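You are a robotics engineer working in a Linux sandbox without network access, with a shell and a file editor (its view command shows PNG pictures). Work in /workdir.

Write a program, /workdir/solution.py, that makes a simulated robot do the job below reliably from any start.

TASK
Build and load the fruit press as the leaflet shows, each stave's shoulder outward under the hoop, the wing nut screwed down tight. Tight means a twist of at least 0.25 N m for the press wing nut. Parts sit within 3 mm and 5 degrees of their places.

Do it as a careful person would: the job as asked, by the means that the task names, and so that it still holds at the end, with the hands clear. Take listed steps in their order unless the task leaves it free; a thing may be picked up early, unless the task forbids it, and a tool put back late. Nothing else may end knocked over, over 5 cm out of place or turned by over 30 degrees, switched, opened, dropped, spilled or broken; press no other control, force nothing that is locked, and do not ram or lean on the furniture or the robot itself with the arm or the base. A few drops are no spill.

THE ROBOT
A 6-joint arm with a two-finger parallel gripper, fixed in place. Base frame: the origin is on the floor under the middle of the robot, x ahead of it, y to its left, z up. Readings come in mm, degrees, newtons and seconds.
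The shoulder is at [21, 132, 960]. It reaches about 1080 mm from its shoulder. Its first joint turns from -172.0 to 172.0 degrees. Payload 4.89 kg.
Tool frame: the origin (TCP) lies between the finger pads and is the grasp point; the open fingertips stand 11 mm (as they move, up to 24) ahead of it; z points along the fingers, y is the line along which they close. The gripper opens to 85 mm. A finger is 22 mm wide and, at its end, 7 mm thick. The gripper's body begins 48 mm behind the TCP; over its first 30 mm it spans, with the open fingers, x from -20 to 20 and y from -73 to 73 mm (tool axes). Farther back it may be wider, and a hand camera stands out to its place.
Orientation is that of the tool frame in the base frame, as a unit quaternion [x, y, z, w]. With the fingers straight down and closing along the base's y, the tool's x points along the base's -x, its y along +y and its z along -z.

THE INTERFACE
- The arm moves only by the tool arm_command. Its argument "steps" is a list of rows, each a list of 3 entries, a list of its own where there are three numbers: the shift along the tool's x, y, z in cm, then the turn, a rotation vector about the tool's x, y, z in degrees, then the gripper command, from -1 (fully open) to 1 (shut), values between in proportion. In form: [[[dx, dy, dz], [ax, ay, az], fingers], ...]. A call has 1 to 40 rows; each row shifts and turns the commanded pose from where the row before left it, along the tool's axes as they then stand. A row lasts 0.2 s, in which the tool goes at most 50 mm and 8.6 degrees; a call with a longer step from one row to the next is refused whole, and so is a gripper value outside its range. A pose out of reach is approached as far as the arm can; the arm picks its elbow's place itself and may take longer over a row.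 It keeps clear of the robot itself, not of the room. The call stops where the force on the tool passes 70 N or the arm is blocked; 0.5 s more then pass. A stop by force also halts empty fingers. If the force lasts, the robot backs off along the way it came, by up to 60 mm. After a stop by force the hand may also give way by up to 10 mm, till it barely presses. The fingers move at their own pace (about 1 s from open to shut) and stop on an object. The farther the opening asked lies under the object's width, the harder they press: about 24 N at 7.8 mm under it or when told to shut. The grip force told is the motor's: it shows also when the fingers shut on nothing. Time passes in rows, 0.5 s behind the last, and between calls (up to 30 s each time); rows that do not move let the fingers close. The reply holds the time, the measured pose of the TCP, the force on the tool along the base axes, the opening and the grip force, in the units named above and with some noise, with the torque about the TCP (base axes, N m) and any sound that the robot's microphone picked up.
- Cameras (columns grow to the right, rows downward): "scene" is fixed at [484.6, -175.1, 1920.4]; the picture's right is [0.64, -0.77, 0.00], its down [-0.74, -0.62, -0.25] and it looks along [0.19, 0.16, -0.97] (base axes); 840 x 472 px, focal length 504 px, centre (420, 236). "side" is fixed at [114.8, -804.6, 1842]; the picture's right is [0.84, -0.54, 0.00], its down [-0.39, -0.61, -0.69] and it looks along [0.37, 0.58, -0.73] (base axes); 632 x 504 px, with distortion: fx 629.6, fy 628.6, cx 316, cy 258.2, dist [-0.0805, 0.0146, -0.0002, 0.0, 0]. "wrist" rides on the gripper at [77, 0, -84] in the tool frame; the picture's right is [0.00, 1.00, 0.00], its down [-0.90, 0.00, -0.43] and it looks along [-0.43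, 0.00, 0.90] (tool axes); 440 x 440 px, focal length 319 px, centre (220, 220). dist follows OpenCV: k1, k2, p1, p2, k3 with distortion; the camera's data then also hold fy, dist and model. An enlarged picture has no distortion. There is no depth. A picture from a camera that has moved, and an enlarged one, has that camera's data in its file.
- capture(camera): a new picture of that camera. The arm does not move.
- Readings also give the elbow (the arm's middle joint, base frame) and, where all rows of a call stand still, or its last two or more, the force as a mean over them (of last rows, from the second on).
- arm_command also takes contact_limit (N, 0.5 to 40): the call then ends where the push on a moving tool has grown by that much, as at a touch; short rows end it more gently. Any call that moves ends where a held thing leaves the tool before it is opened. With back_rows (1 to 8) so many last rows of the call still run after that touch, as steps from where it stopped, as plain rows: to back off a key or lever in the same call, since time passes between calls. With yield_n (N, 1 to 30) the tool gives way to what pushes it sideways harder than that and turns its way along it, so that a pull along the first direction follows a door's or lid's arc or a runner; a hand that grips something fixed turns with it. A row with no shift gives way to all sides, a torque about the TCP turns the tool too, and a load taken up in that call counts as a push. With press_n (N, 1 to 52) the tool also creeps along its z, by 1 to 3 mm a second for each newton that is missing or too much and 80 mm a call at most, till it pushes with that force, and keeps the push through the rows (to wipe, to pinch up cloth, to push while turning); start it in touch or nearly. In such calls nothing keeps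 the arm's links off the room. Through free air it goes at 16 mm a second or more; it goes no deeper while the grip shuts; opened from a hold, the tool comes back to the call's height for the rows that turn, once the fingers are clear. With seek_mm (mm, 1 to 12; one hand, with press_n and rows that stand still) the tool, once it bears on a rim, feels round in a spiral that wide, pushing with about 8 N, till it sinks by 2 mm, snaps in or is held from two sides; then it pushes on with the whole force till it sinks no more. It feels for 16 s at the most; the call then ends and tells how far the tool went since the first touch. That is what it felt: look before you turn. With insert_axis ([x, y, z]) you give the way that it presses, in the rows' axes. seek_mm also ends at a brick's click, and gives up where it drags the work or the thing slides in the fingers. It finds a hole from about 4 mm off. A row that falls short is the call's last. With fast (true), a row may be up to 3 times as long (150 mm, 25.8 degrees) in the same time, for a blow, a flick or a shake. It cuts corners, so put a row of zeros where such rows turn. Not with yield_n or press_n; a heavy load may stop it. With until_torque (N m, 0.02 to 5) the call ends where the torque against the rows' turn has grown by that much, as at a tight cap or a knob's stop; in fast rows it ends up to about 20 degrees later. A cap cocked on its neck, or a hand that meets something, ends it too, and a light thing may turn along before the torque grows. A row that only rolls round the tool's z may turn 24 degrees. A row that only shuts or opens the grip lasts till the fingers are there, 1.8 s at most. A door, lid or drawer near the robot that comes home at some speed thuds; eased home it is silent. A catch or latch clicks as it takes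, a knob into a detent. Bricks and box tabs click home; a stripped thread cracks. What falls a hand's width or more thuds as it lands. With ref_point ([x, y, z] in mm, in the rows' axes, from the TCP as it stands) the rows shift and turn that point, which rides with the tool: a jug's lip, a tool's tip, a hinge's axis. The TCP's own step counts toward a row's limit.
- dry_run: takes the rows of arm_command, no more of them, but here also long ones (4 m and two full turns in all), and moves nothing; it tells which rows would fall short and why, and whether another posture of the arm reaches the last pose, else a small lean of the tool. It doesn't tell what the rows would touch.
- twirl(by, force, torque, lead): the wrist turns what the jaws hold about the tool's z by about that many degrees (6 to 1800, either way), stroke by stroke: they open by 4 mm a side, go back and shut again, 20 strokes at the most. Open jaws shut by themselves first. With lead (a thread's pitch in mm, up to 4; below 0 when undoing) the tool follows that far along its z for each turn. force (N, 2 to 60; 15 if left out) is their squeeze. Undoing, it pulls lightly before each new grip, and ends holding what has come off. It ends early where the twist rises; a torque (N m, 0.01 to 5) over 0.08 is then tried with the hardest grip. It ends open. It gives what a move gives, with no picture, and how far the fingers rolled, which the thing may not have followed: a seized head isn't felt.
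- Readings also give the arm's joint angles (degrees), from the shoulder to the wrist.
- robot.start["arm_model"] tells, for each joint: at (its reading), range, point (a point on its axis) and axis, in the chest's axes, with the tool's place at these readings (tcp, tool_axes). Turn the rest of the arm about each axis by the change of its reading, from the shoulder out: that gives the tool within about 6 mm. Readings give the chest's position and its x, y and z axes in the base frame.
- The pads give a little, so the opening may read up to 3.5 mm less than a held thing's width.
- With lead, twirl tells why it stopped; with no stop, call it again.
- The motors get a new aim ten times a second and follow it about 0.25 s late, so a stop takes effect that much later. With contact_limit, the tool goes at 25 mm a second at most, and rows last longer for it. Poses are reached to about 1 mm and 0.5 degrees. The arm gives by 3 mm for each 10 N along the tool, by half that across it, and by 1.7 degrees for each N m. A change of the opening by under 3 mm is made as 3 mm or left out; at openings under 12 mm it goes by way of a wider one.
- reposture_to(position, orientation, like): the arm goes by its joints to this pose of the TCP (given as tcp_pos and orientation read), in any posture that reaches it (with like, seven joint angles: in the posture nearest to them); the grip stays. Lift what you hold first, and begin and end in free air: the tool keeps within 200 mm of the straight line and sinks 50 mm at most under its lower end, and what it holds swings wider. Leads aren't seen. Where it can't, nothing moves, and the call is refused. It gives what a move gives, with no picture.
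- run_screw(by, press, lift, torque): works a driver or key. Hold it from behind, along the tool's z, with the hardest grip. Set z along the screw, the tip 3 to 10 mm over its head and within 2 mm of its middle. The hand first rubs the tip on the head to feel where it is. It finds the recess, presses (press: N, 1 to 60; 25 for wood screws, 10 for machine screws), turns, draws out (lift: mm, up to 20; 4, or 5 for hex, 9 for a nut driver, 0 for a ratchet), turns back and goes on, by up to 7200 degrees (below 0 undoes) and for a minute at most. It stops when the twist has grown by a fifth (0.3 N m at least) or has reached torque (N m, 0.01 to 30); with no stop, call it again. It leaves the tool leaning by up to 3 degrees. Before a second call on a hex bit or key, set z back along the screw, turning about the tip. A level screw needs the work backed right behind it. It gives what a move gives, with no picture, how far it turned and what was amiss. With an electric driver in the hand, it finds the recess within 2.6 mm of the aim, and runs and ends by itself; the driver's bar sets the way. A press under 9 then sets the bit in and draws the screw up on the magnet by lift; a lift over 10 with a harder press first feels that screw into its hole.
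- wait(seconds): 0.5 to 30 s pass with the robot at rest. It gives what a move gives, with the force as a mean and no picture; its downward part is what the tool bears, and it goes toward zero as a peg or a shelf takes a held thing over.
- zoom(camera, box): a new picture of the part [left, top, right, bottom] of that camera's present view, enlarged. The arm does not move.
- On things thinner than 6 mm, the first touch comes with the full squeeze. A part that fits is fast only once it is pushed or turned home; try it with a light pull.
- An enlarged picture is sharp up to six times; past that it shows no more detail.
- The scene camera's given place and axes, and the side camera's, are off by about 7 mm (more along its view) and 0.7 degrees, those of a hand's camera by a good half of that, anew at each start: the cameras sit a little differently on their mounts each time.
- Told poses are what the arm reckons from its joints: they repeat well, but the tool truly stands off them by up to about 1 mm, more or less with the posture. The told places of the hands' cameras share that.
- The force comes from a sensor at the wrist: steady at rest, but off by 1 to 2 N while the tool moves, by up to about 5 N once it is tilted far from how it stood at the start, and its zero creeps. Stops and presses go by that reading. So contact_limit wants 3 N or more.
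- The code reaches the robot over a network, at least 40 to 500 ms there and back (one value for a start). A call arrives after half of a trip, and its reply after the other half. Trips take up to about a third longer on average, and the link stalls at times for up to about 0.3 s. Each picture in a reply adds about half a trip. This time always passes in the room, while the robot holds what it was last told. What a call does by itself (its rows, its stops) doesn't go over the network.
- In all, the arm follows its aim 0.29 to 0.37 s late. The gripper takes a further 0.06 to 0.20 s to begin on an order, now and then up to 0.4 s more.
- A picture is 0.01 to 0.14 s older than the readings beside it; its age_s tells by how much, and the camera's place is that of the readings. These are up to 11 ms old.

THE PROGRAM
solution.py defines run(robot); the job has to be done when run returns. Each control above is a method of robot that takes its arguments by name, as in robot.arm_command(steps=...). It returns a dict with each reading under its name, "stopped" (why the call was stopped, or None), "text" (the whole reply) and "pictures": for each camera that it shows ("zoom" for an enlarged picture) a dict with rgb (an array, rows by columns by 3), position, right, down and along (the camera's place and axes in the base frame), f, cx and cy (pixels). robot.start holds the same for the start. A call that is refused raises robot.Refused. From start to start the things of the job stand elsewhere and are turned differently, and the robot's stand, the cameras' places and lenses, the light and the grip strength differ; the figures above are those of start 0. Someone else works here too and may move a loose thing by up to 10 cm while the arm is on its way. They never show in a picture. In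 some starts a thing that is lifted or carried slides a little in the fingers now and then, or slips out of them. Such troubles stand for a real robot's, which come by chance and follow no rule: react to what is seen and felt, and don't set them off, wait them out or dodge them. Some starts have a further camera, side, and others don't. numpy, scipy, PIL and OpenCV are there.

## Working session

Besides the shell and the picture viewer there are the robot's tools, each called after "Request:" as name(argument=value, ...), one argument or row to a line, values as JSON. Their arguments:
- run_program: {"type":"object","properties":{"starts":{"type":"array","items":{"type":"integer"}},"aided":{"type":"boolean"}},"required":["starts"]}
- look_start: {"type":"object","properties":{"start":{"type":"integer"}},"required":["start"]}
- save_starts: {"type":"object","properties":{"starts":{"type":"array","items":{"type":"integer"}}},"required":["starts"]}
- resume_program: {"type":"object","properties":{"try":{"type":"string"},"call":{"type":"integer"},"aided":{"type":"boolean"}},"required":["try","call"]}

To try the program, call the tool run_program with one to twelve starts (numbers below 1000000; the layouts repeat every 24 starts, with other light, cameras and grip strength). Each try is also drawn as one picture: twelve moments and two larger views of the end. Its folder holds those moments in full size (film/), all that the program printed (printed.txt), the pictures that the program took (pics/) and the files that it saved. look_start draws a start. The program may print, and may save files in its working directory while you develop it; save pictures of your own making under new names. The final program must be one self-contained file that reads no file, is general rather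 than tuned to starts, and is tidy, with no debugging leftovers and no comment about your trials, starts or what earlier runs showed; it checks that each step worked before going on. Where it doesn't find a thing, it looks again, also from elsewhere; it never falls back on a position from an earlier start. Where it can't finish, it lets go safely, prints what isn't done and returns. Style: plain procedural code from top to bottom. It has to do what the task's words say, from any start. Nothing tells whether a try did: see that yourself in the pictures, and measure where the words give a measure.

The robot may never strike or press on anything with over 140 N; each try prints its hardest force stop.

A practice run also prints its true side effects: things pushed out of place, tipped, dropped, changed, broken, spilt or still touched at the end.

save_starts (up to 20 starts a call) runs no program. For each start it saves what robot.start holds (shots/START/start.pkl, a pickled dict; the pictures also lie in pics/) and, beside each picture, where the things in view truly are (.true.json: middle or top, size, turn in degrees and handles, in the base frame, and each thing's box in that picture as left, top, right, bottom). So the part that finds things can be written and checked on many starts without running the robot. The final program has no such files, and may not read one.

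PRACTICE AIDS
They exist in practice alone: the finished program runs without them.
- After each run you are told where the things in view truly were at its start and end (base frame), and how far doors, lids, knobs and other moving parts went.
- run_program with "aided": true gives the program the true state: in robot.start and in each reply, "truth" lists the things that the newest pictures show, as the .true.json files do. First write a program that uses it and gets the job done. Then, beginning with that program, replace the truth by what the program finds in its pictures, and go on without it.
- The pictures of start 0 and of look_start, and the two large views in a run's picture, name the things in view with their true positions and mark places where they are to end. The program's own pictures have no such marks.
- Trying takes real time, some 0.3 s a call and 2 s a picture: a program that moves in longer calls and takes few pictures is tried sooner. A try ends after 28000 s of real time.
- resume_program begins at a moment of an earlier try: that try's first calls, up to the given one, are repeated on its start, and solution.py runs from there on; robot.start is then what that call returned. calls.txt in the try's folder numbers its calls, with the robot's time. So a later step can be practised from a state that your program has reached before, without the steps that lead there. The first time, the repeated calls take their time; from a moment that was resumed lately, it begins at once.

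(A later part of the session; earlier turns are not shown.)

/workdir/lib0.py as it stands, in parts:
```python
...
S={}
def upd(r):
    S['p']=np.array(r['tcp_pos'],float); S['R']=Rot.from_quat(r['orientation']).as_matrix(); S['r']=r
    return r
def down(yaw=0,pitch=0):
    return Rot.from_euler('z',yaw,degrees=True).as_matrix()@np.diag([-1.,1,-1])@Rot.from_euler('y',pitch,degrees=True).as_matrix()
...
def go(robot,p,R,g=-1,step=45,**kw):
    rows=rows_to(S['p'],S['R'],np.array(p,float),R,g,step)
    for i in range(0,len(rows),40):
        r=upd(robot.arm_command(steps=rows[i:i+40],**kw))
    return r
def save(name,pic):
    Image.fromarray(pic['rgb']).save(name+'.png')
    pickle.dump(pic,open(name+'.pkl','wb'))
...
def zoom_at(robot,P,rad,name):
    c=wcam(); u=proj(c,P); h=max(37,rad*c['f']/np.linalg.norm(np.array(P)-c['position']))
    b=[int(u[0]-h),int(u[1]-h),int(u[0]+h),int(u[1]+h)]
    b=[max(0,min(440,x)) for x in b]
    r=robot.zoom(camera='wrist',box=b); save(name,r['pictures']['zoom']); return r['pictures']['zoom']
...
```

```bash
mkdir -p /workdir/dev; cd /workdir/dev; cat > fitlib.py <<'EOF'
import numpy as np, cv2, pickle
from scipy.spatial.transform import Rotation as Rot
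from scipy.optimize import least_squares
from scipy import ndimage as ndi
def load(f):
    p=pickle.load(open(f,'rb'))
    M=np.array([p['right'],p['down'],p['along']]); u,s,vt=np.linalg.svd(M)
    return dict(pos=np.array(p['position']),R=u@vt,f=p['f'],c=np.array([p['cx'],p['cy']]),rgb=p['rgb'],name=f)
def pose(v,m):
    R=Rot.from_rotvec(np.radians(m[3:6])).as_matrix()@v['R']
    return v['pos']+v['R'].T@m[:3],R
def proj(v,P,m):
    o,R=pose(v,m); q=(P-o)@R.T
    return v['c']-0.5+v['f']*q[...,:2]/q[...,2:]
def ray(v,u,m):
    o,R=pose(v,m); u=np.asarray(u,float)
    d=np.concatenate([(u-v['c']+.5)/v['f'],np.ones(u.shape[:-1]+(1,))],-1)@R
    return o,d
def onplane(v,u,z,m):
    o,d=ray(v,u,m); return o+d*((z-o[2])/d[...,2:])
def tri(vs,us,m):
    A=np.zeros((3,3));b=np.zeros(3)
    for v,u in zip(vs,us):
        o,d=ray(v,u,m); d=d/np.linalg.norm(d); Q=np.eye(3)-np.outer(d,d); A+=Q;b+=Q@o
    P=np.linalg.solve(A,b)
    return P,[np.round(proj(v,P,m)-u,1) for v,u in zip(vs,us)]
def ortho(v,c,z,half,res,m,yaw=0):
    g=np.arange(-half,half,res); X,Y=np.meshgrid(g,-g)
    a=np.radians(yaw)
    P=np.stack([c[0]+X*np.cos(a)-Y*np.sin(a),c[1]+X*np.sin(a)+Y*np.cos(a),np.full_like(X,z)],-1)
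    u=proj(v,P,m).astype(np.float32)
    return cv2.remap(v['rgb'],u[...,0],u[...,1],cv2.INTER_CUBIC)
EOF
python3 - <<'EOF'
from fitlib import *
D='../runs/003_start0/'
V={k:load(D+k+'.pkl') for k in ['B0','B1','B2','B3','B4','B0s','B1s','B2s','B3s']}
# hand-picked correspondences (pixel coords in 440 px pictures)
pts={'sp':{'B0':(217,221),'B1':(217,376),'B4':(217,358),'B0s':(217,219),'B1s':(214,299)},
 'vS':{'B0':(219,71),'B1':(218,91),'B2':(218,148),'B3':(378,238),'B4':(315,319),'B0s':(219,22)},
 'vN':{'B0':(220,365),'B1':(218,346),'B3':(93,238),'B4':(161,47),'B0s':(220,407)},
 'v1':{'B0':(359,174),'B1':(361,178),'B2':(363,231)},
 'v2':{'B0':(80,176),'B1':(76,180),'B2':(73,231),'B3':(294,128)},
 'v3':{'B0':(80,262),'B1':(77,268),'B3':(177,128)},
 'rS':{'B0':(219,127),'B1':(218,143),'B3':(329,238)},
}
def res(x):
    m=x[:6];r=[m[:3]/4,m[3:]/.4]
    for i,(k,o) in enumerate(pts.items()):
        for n,u in o.items(): r.append(proj(V[n],x[6+3*i:9+3*i],m)-u)
    return np.concatenate(r)
x0=np.concatenate([np.zeros(6)]+[tri([V[n] for n in o],list(o.values()),np.zeros(6))[0] for o in pts.values()])
s=least_squares(res,x0,loss='soft_l1');print(s.x[:6].round(2));print(dict(zip(pts,s.x[6:].reshape(-1,3).round(1).tolist())));print(s.fun.round(1))
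EOF
```

```text
[-0.92 -5.05 -9.98  0.25  0.53  0.35]
{'sp': [761.1, -50.0, 921.0], 'vS': [680.4, -51.4, 796.7], 'vN': [842.1, -50.6, 796.5], 'v1': [736.5, 25.0, 804.1], 'v2': [735.1, -127.5, 802.4], 'v3': [785.7, -127.9, 802.3], 'rS': [709.2, -51.2, 795.5]}
[ -0.2  -1.3  -2.5   0.6   1.3   0.9   0.4   0.2  -0.2  -0.5   0.5  -0.1
  -0.2  -0.1   0.4   0.5   0.1   1.2  -0.5   0.3  -1.8  -5.2   2.8   0.8
 -16.3   5.2   0.    1.2  -0.3  -2.7   2.1   5.3  -0.6  -0.1  -0.2  -0.7
  -0.2  -2.9   0.2  -0.8   0.3  20.8  -0.5  -0.7   0.   -5.8   0.1  14.5
  -0.8  -5.7  -1.    0.6  -0.5   0.2   7.    8.1  10.3  -0.7   0.3  -2.4
   0.1   1.5  -0.1  -0.7]
```

```bash
cd /workdir/dev; cat > basefit.py <<'EOF'
from fitlib import *
D='../runs/003_start0/'
V={k:load(D+k+'.pkl') for k in ['B0','B1','B2','B3','B4','B0s','B1s','B2s','B3s','B0_0','B0_1','B0_2','B0_3','B2_0','B2_1','B2_2','B2_3']}
names='x y yaw zrim R1 R2 ztop a1 a2 a3 a4 w zdiv zsp rsp zrib wrib'.split()
g0=np.array([761,-50,0.3,797,92,87,800,76.5,72.5,57,53,15.5,800,921,5,790,5])
def samples(g):
    x,y,yaw,zrim,R1,R2,ztop,a1,a2,a3,a4,w,zdiv,zsp,rsp,zrib,wrib=g
    P=[];N=[];T=[];G=[]
    def add(p,n,grp):
        p=np.array(p,float); P.append(p); N.append(np.broadcast_to(n,p.shape)); G.extend([grp]*len(p))
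    t=np.radians(np.arange(0,360,4.)); e=np.stack([np.cos(t),np.sin(t),0*t],1); z=np.array([0,0,1.])
    add(e*R1+z*zrim,e,0); add(e*R2+z*zrim,-e,1); add(e[::4]*rsp+z*zsp,e[::4],7)
    for k in range(10):
        a=np.radians(18+36*k); n=np.array([np.cos(a),np.sin(a),0]); t=np.array([-n[1],n[0],0])
        s=np.linspace(-12,12,7)[:,None]
        add(n*a1+t*s*1.5+z*ztop,n,2); add(n*a2+t*s+z*ztop,-n,3); add(n*a3+t*s+z*ztop,n,4); add(n*a4+t*s+z*ztop,-n,5)
        s=np.linspace(60,69,4)[:,None]
        add(n*s+t*w+z*zdiv,-t,6); add(n*s-t*w+z*zdiv,t,6)
    s=np.r_[-45:-14:4,15:46:4][:,None]
    for q in(-1,1): add(s*[1,0,0]+[0,q*wrib,zrib],[0,q,0],8)
    R=Rot.from_euler('z',yaw,degrees=True).as_matrix()
    return np.concatenate(P)@R.T+[x,y,0],np.concatenate(N)@R.T,np.array(G)
def search(v,P,N,G,m,rng):
    u=proj(v,P,m); T=np.cross([0,0,1],N); t=proj(v,P+T*.1,m)-u; n=np.stack([t[:,1],-t[:,0]],1); n/=np.linalg.norm(n,axis=1)[:,None]
    n*=np.sign(((proj(v,P+N*.1,m)-u)*n).sum(1))[:,None]
    sc=v['f']/np.linalg.norm(P.mean(0)-v['pos'])
    s=np.arange(-rng*sc-2,rng*sc+2.01,.5)
    im=v['rgb'].astype(np.float32); L=np.log(cv2.GaussianBlur(im[...,0]+im[...,1]*.7,(0,0),.8)+10)
    t=np.stack([-n[:,1],n[:,0]],1)
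    pr=0
    for k in(-2,0,2):
        q=(u[:,None]+n[:,None]*s[None,:,None]+t[:,None]*k).astype(np.float32)
        pr=pr+cv2.remap(L,q[...,0],q[...,1],cv2.INTER_LINEAR)/3
    d=-(pr[:,4:]-pr[:,:-4]); s=s[2:-2]
    d[G==0]=np.abs(d[G==0])
    i=d.argmax(1); ok=(i>0)&(i<len(s)-1)&(d.max(1)>.06)&(u>6).all(1)&(u<434).all(1)
    o,_=pose(v,m)
    return ok,u+n*s[i][:,None],n,sc
if __name__=='__main__':
  g=g0.copy(); m=np.zeros(6)
  for it,rng in enumerate([4,4,3,3,2,2,1.5,1.5,1,1,1]):
    P,N,G=samples(g); obs={k:search(v,P,N,G,m,rng) for k,v in V.items()}
    def res(x):
        P,_,_=samples(x[6:]); r=[x[:3]/4*.3,x[3:6]/.4*.3,(x[6:]-g0)/(30 if it>2 else np.array([30]*3+[3,.1,.1,3,.1,.1,.1,.1,.1,1,3,.1,1,.1]))]
        for k,(ok,q,n,sc) in obs.items(): r.append((((proj(V[k],P,x[:6])-q)*n).sum(1)/sc)[ok])
        return np.concatenate(r)
    s=least_squares(res,np.r_[m,g],loss='cauchy',f_scale=rng/5); m=s.x[:6]; g=s.x[6:]
    print(m.round(2),np.median(np.abs(s.fun)).round(3),len(s.fun))
  print(dict(zip(names,g.round(2).tolist())))
  P,N,G=samples(g); ims=[]
  for k in ['B0s','B1','B2','B3','B0_0','B2_0']:
    im=cv2.resize(V[k]['rgb'],None,fx=1.5,fy=1.5,interpolation=cv2.INTER_CUBIC)
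    for u in proj(V[k],P,m): cv2.circle(im,tuple(np.round(((u+.5)*1.5-.5)*16).astype(int).tolist()),12,(0,255,0),-1,cv2.LINE_AA,4)
    ims.append(im)
  cv2.imwrite('../m0.png',np.vstack([np.hstack(ims[:3]),np.hstack(ims[3:])])[...,::-1])
  np.save('m003.npy',m)
EOF
python3 basefit.py
```

```text
[-2.92 -5.16 -1.62  0.01 -0.04  0.17] 0.18 4815
[-3.08 -5.35 -2.53  0.01 -0.05  0.17] 0.135 6109
[-3.11 -5.32 -2.51  0.   -0.06  0.17] 0.132 6076
[-3.09 -5.3  -2.56 -0.   -0.06  0.17] 0.133 6079
[-3.   -5.2  -2.58 -0.02 -0.04  0.16] 0.137 6047
[-3.01 -5.23 -2.59 -0.01 -0.04  0.16] 0.138 6043
[-2.99 -5.2  -2.62 -0.02 -0.04  0.16] 0.126 5990
[-2.99 -5.21 -2.63 -0.02 -0.04  0.16] 0.125 5987
[-2.97 -5.19 -2.66 -0.02 -0.04  0.16] 0.083 5955
[-2.95 -5.18 -2.66 -0.02 -0.03  0.16] 0.089 5953
[-2.95 -5.17 -2.68 -0.02 -0.03  0.16] 0.086 5953
{'x': 759.7, 'y': -49.7, 'yaw': 0.12, 'zrim': 791.94, 'R1': 89.55, 'R2': 89.52, 'ztop': 797.9, 'a1': 76.62, 'a2': 71.29, 'a3': 56.66, 'a4': 52.37, 'w': 15.18, 'zdiv': 797.85, 'zsp': 918.14, 'rsp': 5.01, 'zrib': 790.97, 'wrib': 5.72}
```

View /workdir/m0.png

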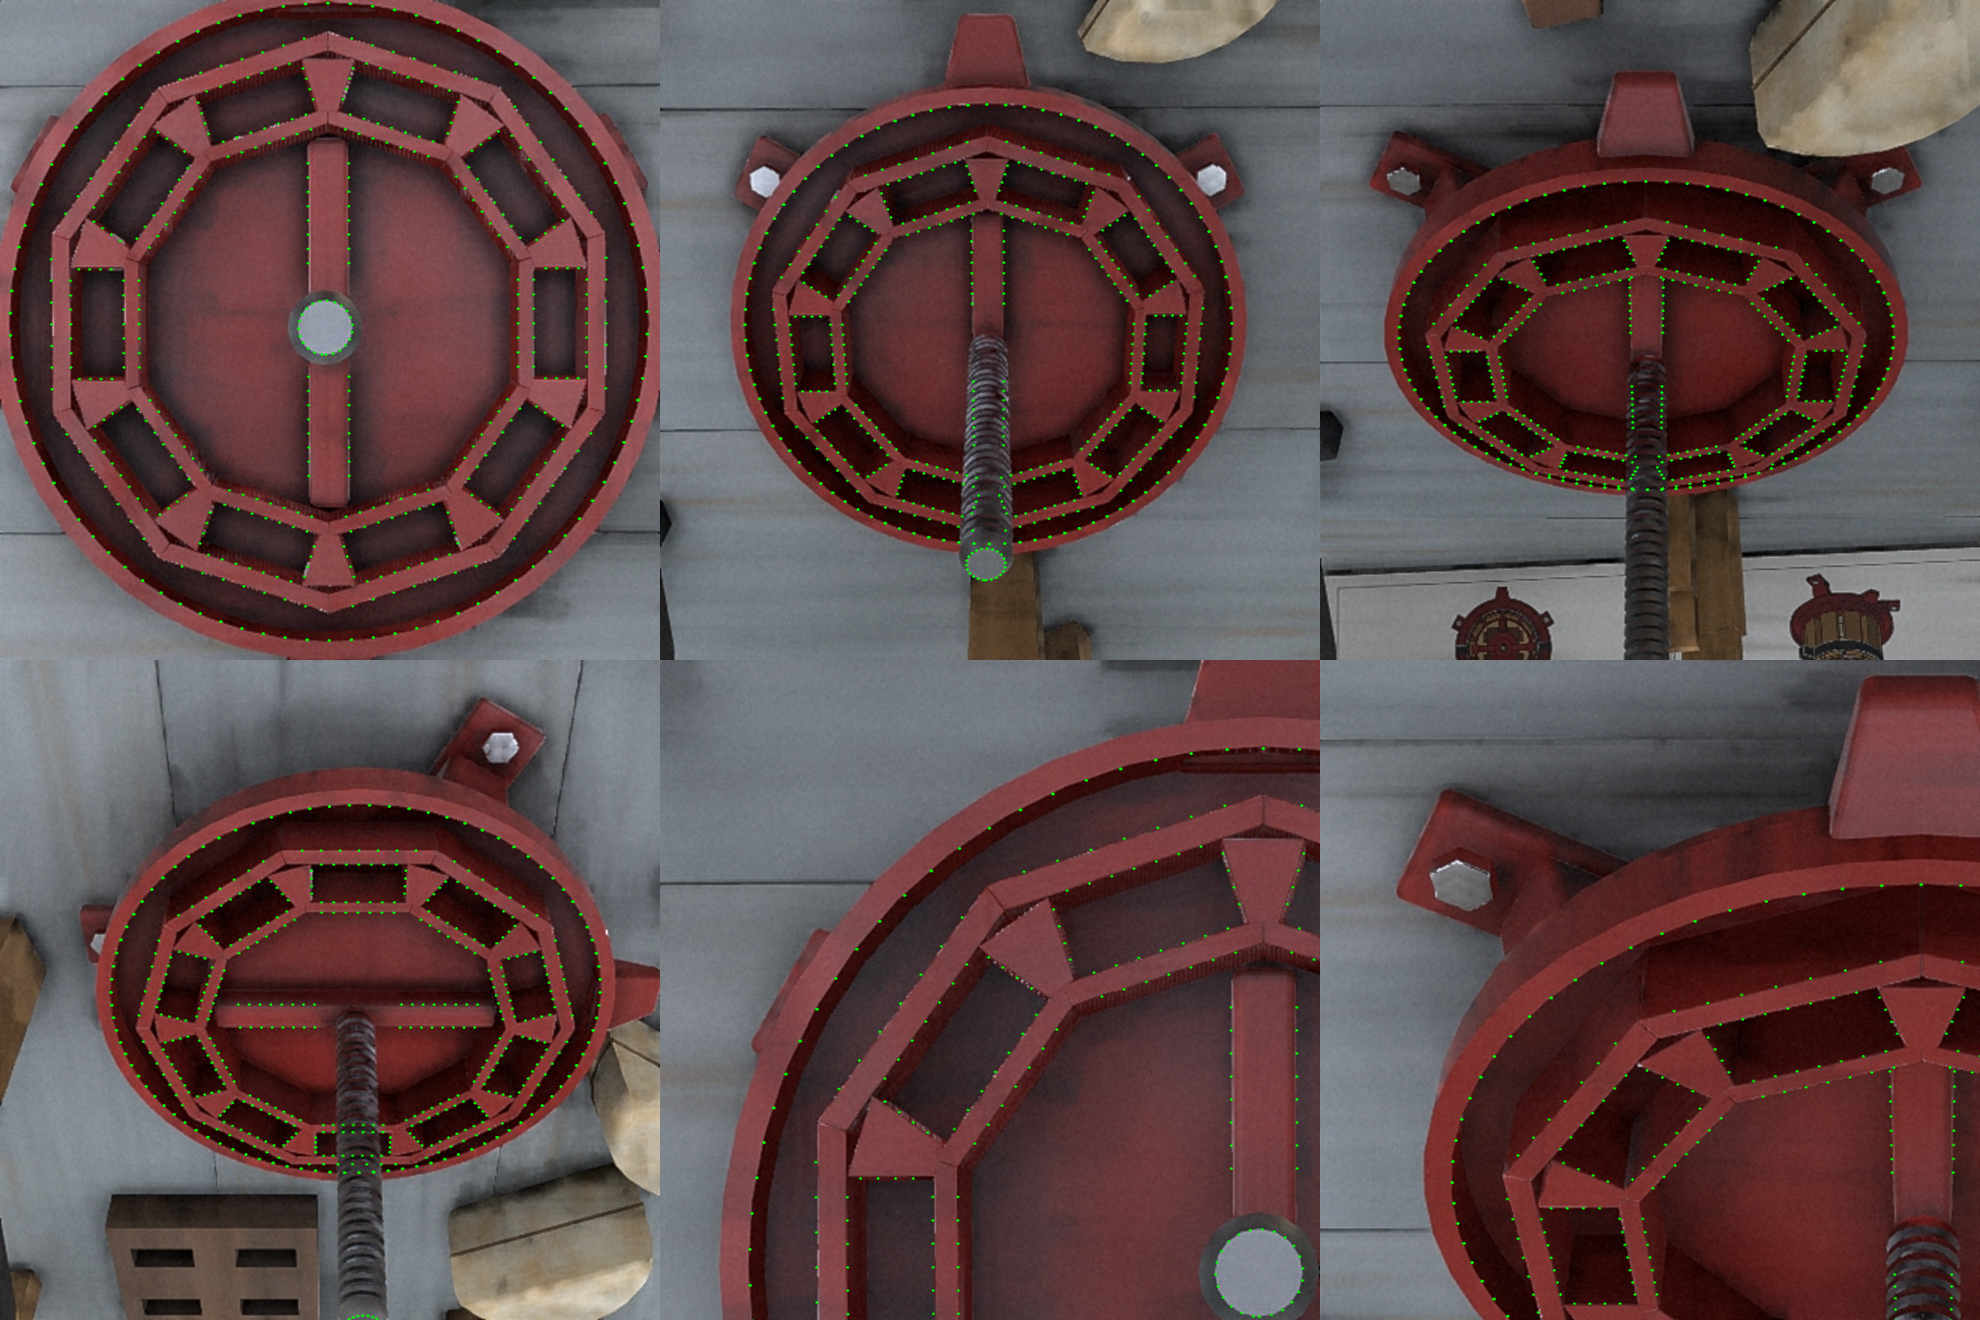

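```bash
cd /workdir/dev; cat >> fitlib.py <<'EOF'
def rect(v,o,ex,ey,xr,yr,res,m,grid=10,gain=1.):
    xs=np.arange(xr[0],xr[1],res); ys=np.arange(yr[1],yr[0],-res); X,Y=np.meshgrid(xs,ys)
    P=np.array(o,float)+X[...,None]*np.array(ex,float)+Y[...,None]*np.array(ey,float)
    u=proj(v,P,m).astype(np.float32)
    im=cv2.remap(v['rgb'],u[...,0],u[...,1],cv2.INTER_CUBIC)
    im=np.clip(im*float(gain),0,255).astype(np.uint8); ov=im.copy()
    for x in np.arange(np.ceil(xr[0]/grid)*grid,xr[1],grid):
        i=int(round((x-xr[0])/res)); cv2.line(ov,(i,0),(i,9999),(0,255,0),1); cv2.putText(im,'%g'%x,(i+1,12),0,.4,(255,255,0))
    for y in np.arange(np.ceil(yr[0]/grid)*grid,yr[1],grid):
        i=int(round((yr[1]-y)/res)); cv2.line(ov,(0,i),(9999,i),(0,255,0),1); cv2.putText(im,'%g'%y,(1,i-2),0,.4,(255,255,0))
    return cv2.addWeighted(im,.75,ov,.25,0)
def show(ims,out='../m0.png',cols=9):
    rows=[ims[i:i+cols] for i in range(0,len(ims),cols)]; o=[]
    for r in rows:
        h=max(i.shape[0] for i in r); o.append(np.hstack([np.pad(i,((0,h-i.shape[0]),(0,4),(0,0))) for i in r]))
    w=max(i.shape[1] for i in o)
    cv2.imwrite(out,np.vstack([np.pad(i,((0,4),(0,w-i.shape[1]),(0,0))) for i in o])[...,::-1])
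def dirs(yaw):
    a=np.radians(yaw); return np.array([np.cos(a),np.sin(a),0]),np.array([-np.sin(a),np.cos(a),0]),np.array([0,0,1.])
EOF
python3 - <<'EOF'
from fitlib import *
D='../runs/003_start0/'; m=np.load('m003.npy')
L=lambda k:load(D+k+'.pkl')
ex,ey,ez=dirs(-161); o=np.array([890,425,740.])
ims=[rect(L('S2'),o+ey*15,ex,ez,(-20,20),(-8,115),.125,m,5,1.8),rect(L('S1'),o+ex*7,ey,ez,(-22,22),(-8,115),.125,m,5,1.8),rect(L('S1'),o+ex*0,ey,ez,(-22,22),(-8,115),.125,m,5,1.8)]
ims.append(np.vstack([rect(L(k),o+ez*105,ex,ey,(-20,20),(-20,20),.125,m,5,1.8) for k in ['S0','S1','S2']]))
show(ims)
EOF
```

```text
(no output)
```

View /workdir/m0.png

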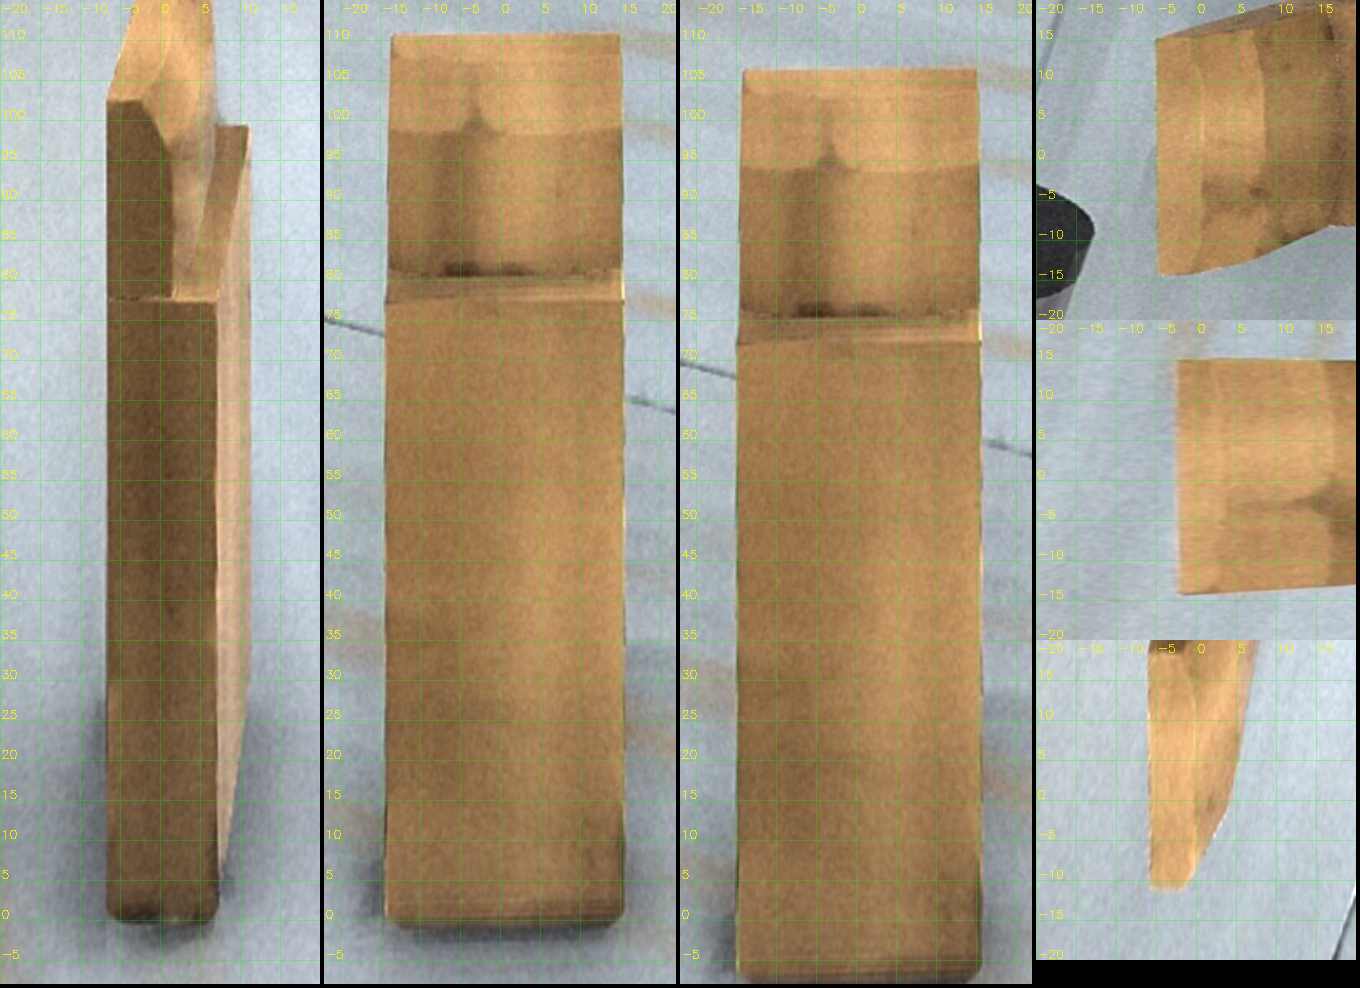

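```bash
cd /workdir/dev; python3 - <<'EOF'
from fitlib import *
D='../runs/003_start0/'; m=np.load('m003.npy')
L=lambda k:load(D+k+'.pkl')
N=[L('N%d'%i) for i in range(3)]
c,_=a=tri(N,[(257,264),(254,296),(205,293)],m);print('hub top',a)
b1=tri(N,[(328,94),(334,155),(31,226)],m);print('ball1',b1)
b2=tri(N[1:],[(187,379),(368,318)],m);print('ball2',b2)
d=b1[0]-b2[0];yaw=np.degrees(np.arctan2(d[1],d[0]));print(yaw,np.linalg.norm(d))
ex,ey,ez=dirs(yaw); o=np.r_[c[:2],740]
ims=[rect(N[0],o+ez*(c[2]-740),ex,ey,(-70,70),(-35,35),.16,m,5,1.6),rect(N[0],o+ez*(b1[0][2]-740),ex,ey,(-70,70),(-35,35),.16,m,5,1.6),rect(N[2],o+ez*6,ex,ey,(-70,70),(-35,35),.16,m,5,1.6),rect(N[2],o,ex,ey,(-70,70),(-35,35),.16,m,5,1.6),rect(N[2],o,ex,ez,(-70,70),(-20,60),.16,m,5,1.6),rect(N[0],o+ez*6,ex,ey,(-70,70),(-35,35),.16,m,5,1.6)]
show(ims,cols=2)
H=[L('H%d'%i) for i in range(3)]
print(tri(H[:2],[(353,294),(373,261)],m))
ex,ey,ez=dirs(0)
ims=[rect(H[k],[858,-282,z],ex,ey,(-100,100),(-100,100),.3,m,10,2.2) for z in (758,740) for k in range(3) ]
show(ims,'../m1.png',cols=3)
EOF
```

```text
hub top (array([ 632.415555  , -203.06595549,  773.46983502]), [array([0.3, 0.5]), array([-0. ,  0.4]), array([ 0.8, -0.4])])
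ball1 (array([ 629.4766381 , -183.51134614,  733.16129983]), [array([-12.6, 157.6]), array([-20. ,  39.8]), array([184.9,  13.2])])
ball2 (array([ 596.57339387, -228.80961076,  819.25503951]), [array([-29.5, -40.2]), array([-24.1,  42.4])])
54.00651699267825 102.69707041178735
(array([ 861.39018516, -204.72395848,  769.95914971]), [array([2.7, 2.3]), array([-3.3, -1.6])])
```

View /workdir/m0.png

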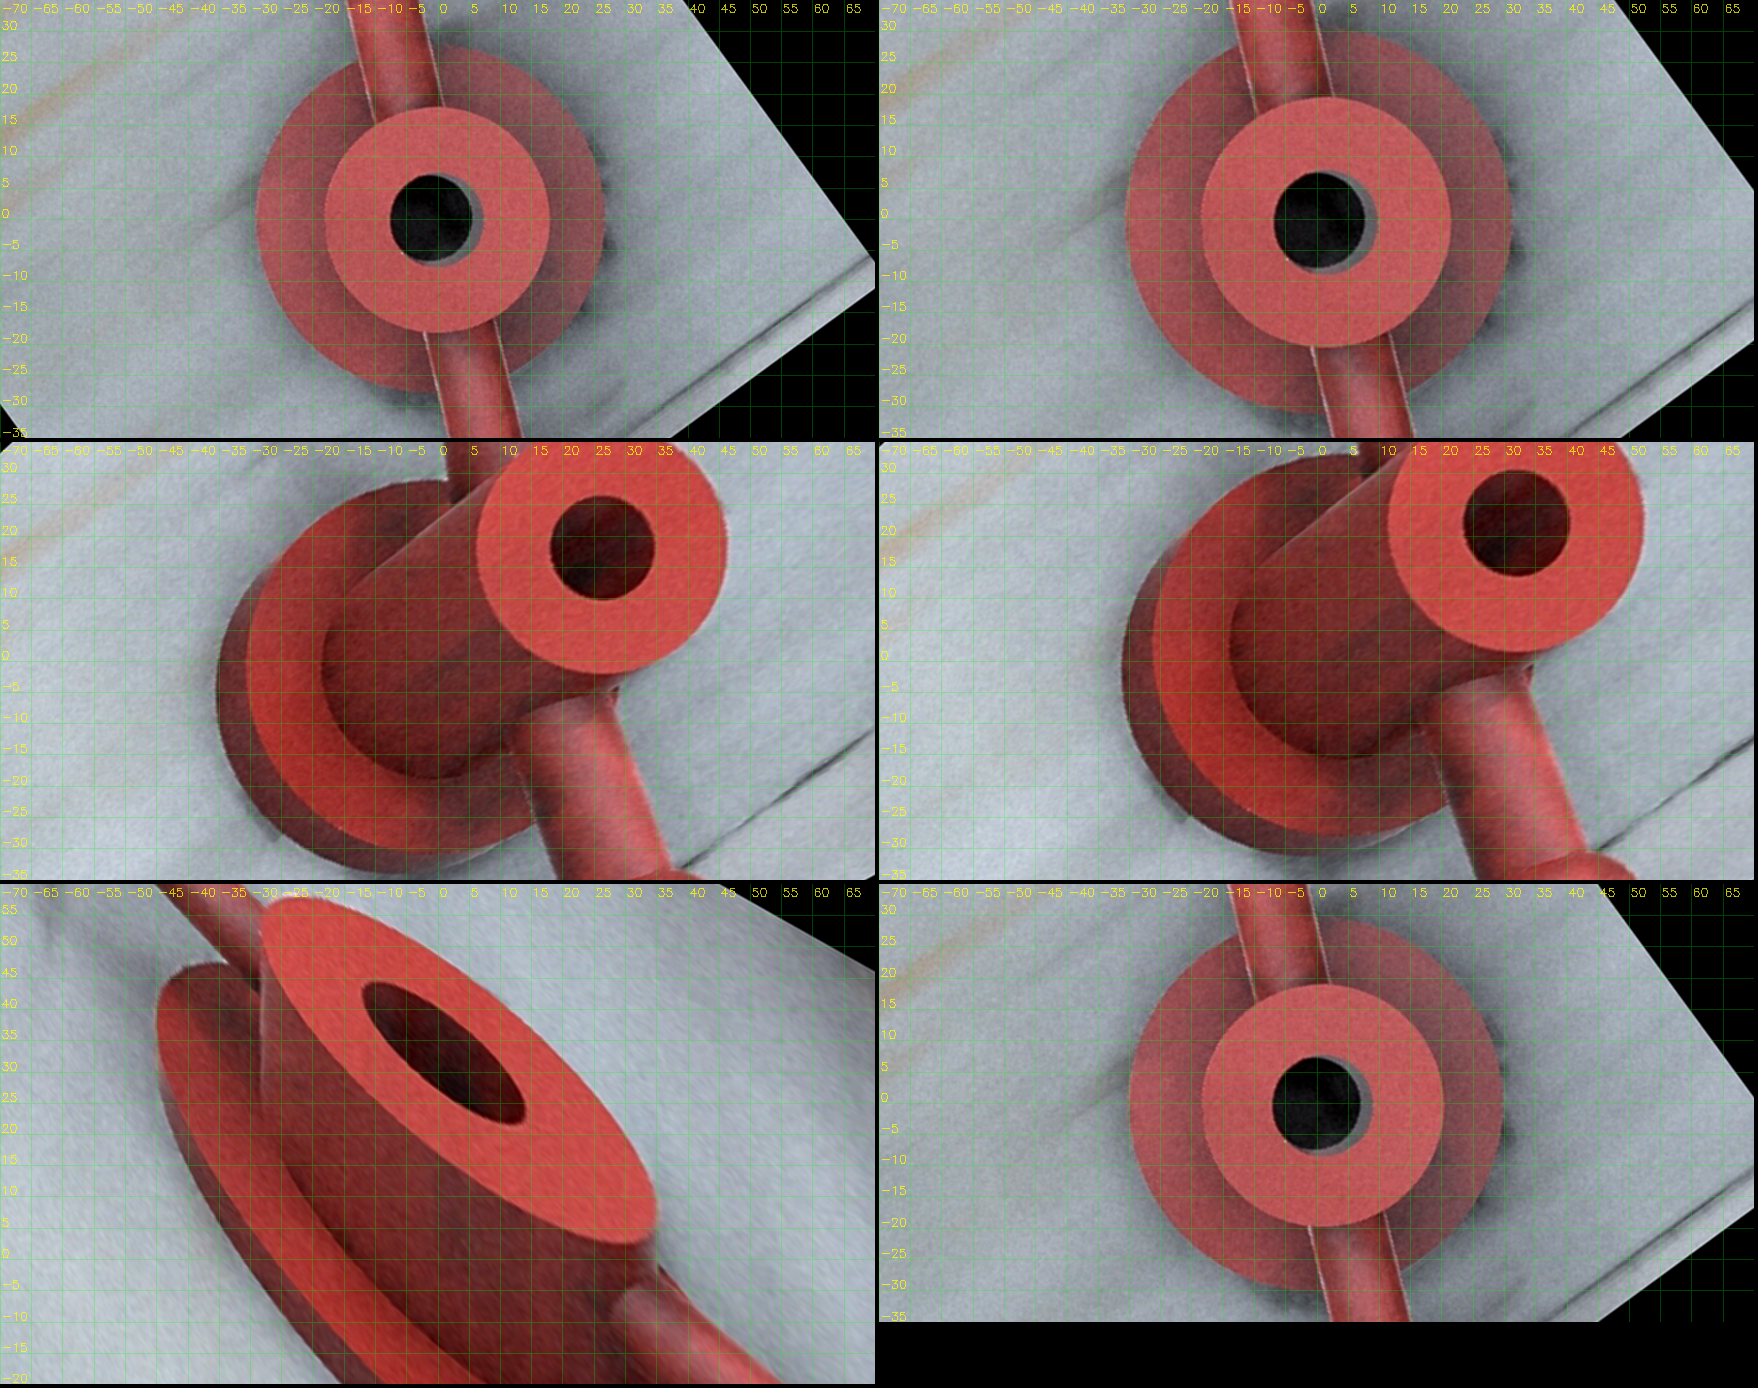

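View /workdir/m1.png

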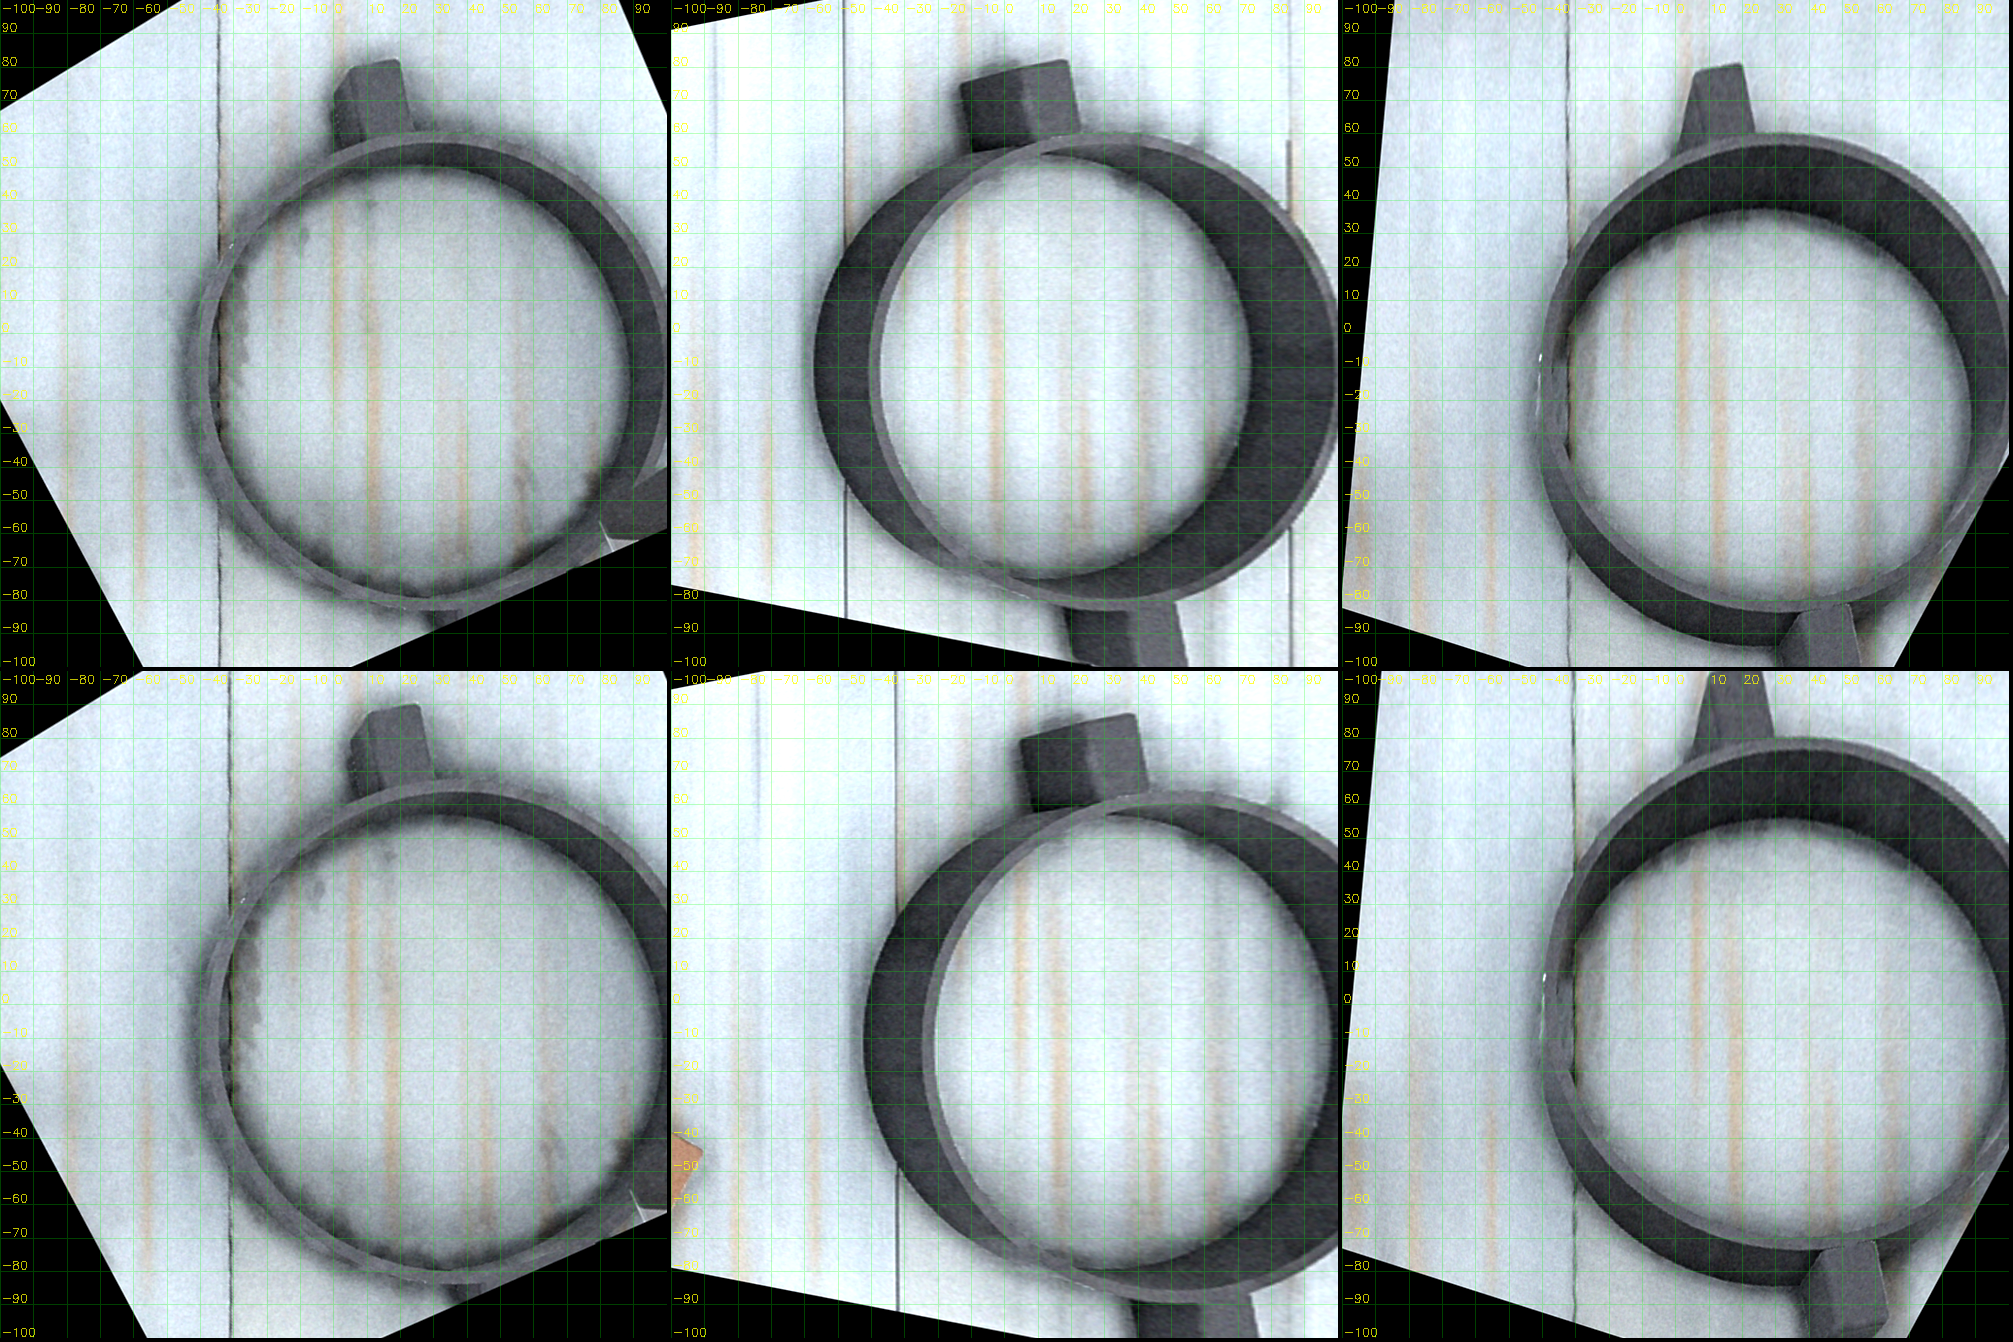

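```bash
cd /workdir/dev; python3 - <<'EOF'
from fitlib import *
D='../runs/003_start0/'; m=np.load('m003.npy')
L=lambda k:load(D+k+'.pkl')
N=[L('N%d'%i) for i in range(3)]
b1=tri(N,[(328,94),(334,155),(368,318)],m);print('ball1',b1)
b2=tri(N[1:],[(187,379),(31,226)],m);print('ball2',b2, np.linalg.norm(b1[0]-b2[0]), 31/N[0]['f']*np.linalg.norm(b1[0]-N[0]['pos']))
ex,ey,ez=dirs(116); o=np.array([655,130,740.])
ims=[rect(L('P0'),o+ez*50,ey,ex,(-58,58),(-30,30),.15,m,5,1.3),rect(L('P2'),o-ex*20.5,ey,ez,(-58,58),(-10,80),.15,m,5,1.5),rect(L('P2'),o+ex*20.5,ey,ez,(-58,58),(-10,80),.15,m,5,1.5)]
ex,ey,ez=dirs(-172); o=np.array([669,455,740.])
ims+=[rect(L('M0'),o+ez*14,ey,ex,(-58,58),(-30,30),.15,m,5,1.3),rect(L('M1'),o+ez*14,ey,ex,(-58,58),(-30,30),.15,m,5,1.3)]
show(ims,cols=2)
EOF
cd ..; cat lib0.py > solution.py; cat >> solution.py <<'EOF'
def pr(t,r): print(t,r['time_s'],r['tcp_pos'],r['orientation'],r['ft_force'],r['grip_width'],r['finger_force'],r['joint angles'],r['stopped'])
def run(robot):
    upd(robot.start)
    Z=[[0,0,0],[0,0,0],-1]
    pr('go',go(robot,[600,-100,1100],down(0,0)))
    for i in range(3): pr('wait',upd(robot.wait(seconds=.5)))
    for i in range(4): pr('zero',upd(robot.arm_command(steps=[Z])))
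    for i in range(4): pr('small',upd(robot.arm_command(steps=[[[.03,0,0],[0,0,0.2],-1],Z,Z])))
    pr('big',upd(robot.arm_command(steps=[[[0,4.9,0],[0,0,0],-1]]*4)))
    pr('big back',upd(robot.arm_command(steps=[[[0,-4.9,0],[0,0,0],-1]]*4)))
    pr('zero',upd(robot.arm_command(steps=[Z]*3)))
    pr('big',upd(robot.arm_command(steps=[[[0,4.9,0],[0,0,0],-1]]*4+[Z])))
    pr('big back',upd(robot.arm_command(steps=[[[0,-4.9,0],[0,0,0],-1]]*4+[Z,Z])))
    pr('zero',upd(robot.arm_command(steps=[Z]*3)))
    for g in [-1,-.5,0,.25,.5,.6,.7,.8,1]:
        pr('g%g'%g,upd(robot.arm_command(steps=[[[0,0,0],[0,0,0],g]]*3)))
        if g in(-1,0,.5,1): save('G%g'%g,robot.capture(camera='wrist')['pictures']['wrist'])
    # look at the hand
    for k,(yaw,g) in enumerate([(57,-1),(-33,-1),(57,.6),(-33,.6)]):
        pr('go',go(robot,[450,-330,1250],down(yaw,0) ,g))
        pr('go',go(robot,[450,-330,1250],down(yaw,-40 if yaw<0 else 0) ,g))
        r=robot.wait(seconds=1); print(r['tcp_pos'],r['orientation'])
        c=robot.start['pictures']['side']; u=proj(c,S['p']-S['R'][:,2]*80)
        z=robot.zoom(camera='side',box=[int(u[0]-125),int(u[1]-100),int(u[0]+125),int(u[1]+100)])['pictures']['zoom']; z['p']=S['p'];z['R']=S['R']; save('hand%d'%k,z)
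    go(robot,[700,-50,1150],down(0,0))
    pr('go',go(robot,[900,-10,1010],down(0,-20)))
    save('LL',robot.capture(camera='wrist')['pictures']['wrist'])
    zoom_at(robot,[1005,-65,765],45,'LA')
    zoom_at(robot,[1005,75,765],50,'LB')
    r=robot.dry_run(steps=[[[0,0,30],[0,0,0],-1]]); print(r['text'])
EOF
```

```text
ball1 (array([ 582.37975676, -182.31751391,  766.12591937]), [array([ 0.1, -0.8]), array([-0.1,  0.1]), array([-0.6, -0.2])])
ball2 (array([ 682.50019938, -223.82524756,  765.7882472 ]), [array([0.1, 0.1]), array([ 0.1, -0.1])]) 108.38408096225993 9.100567758308564
```

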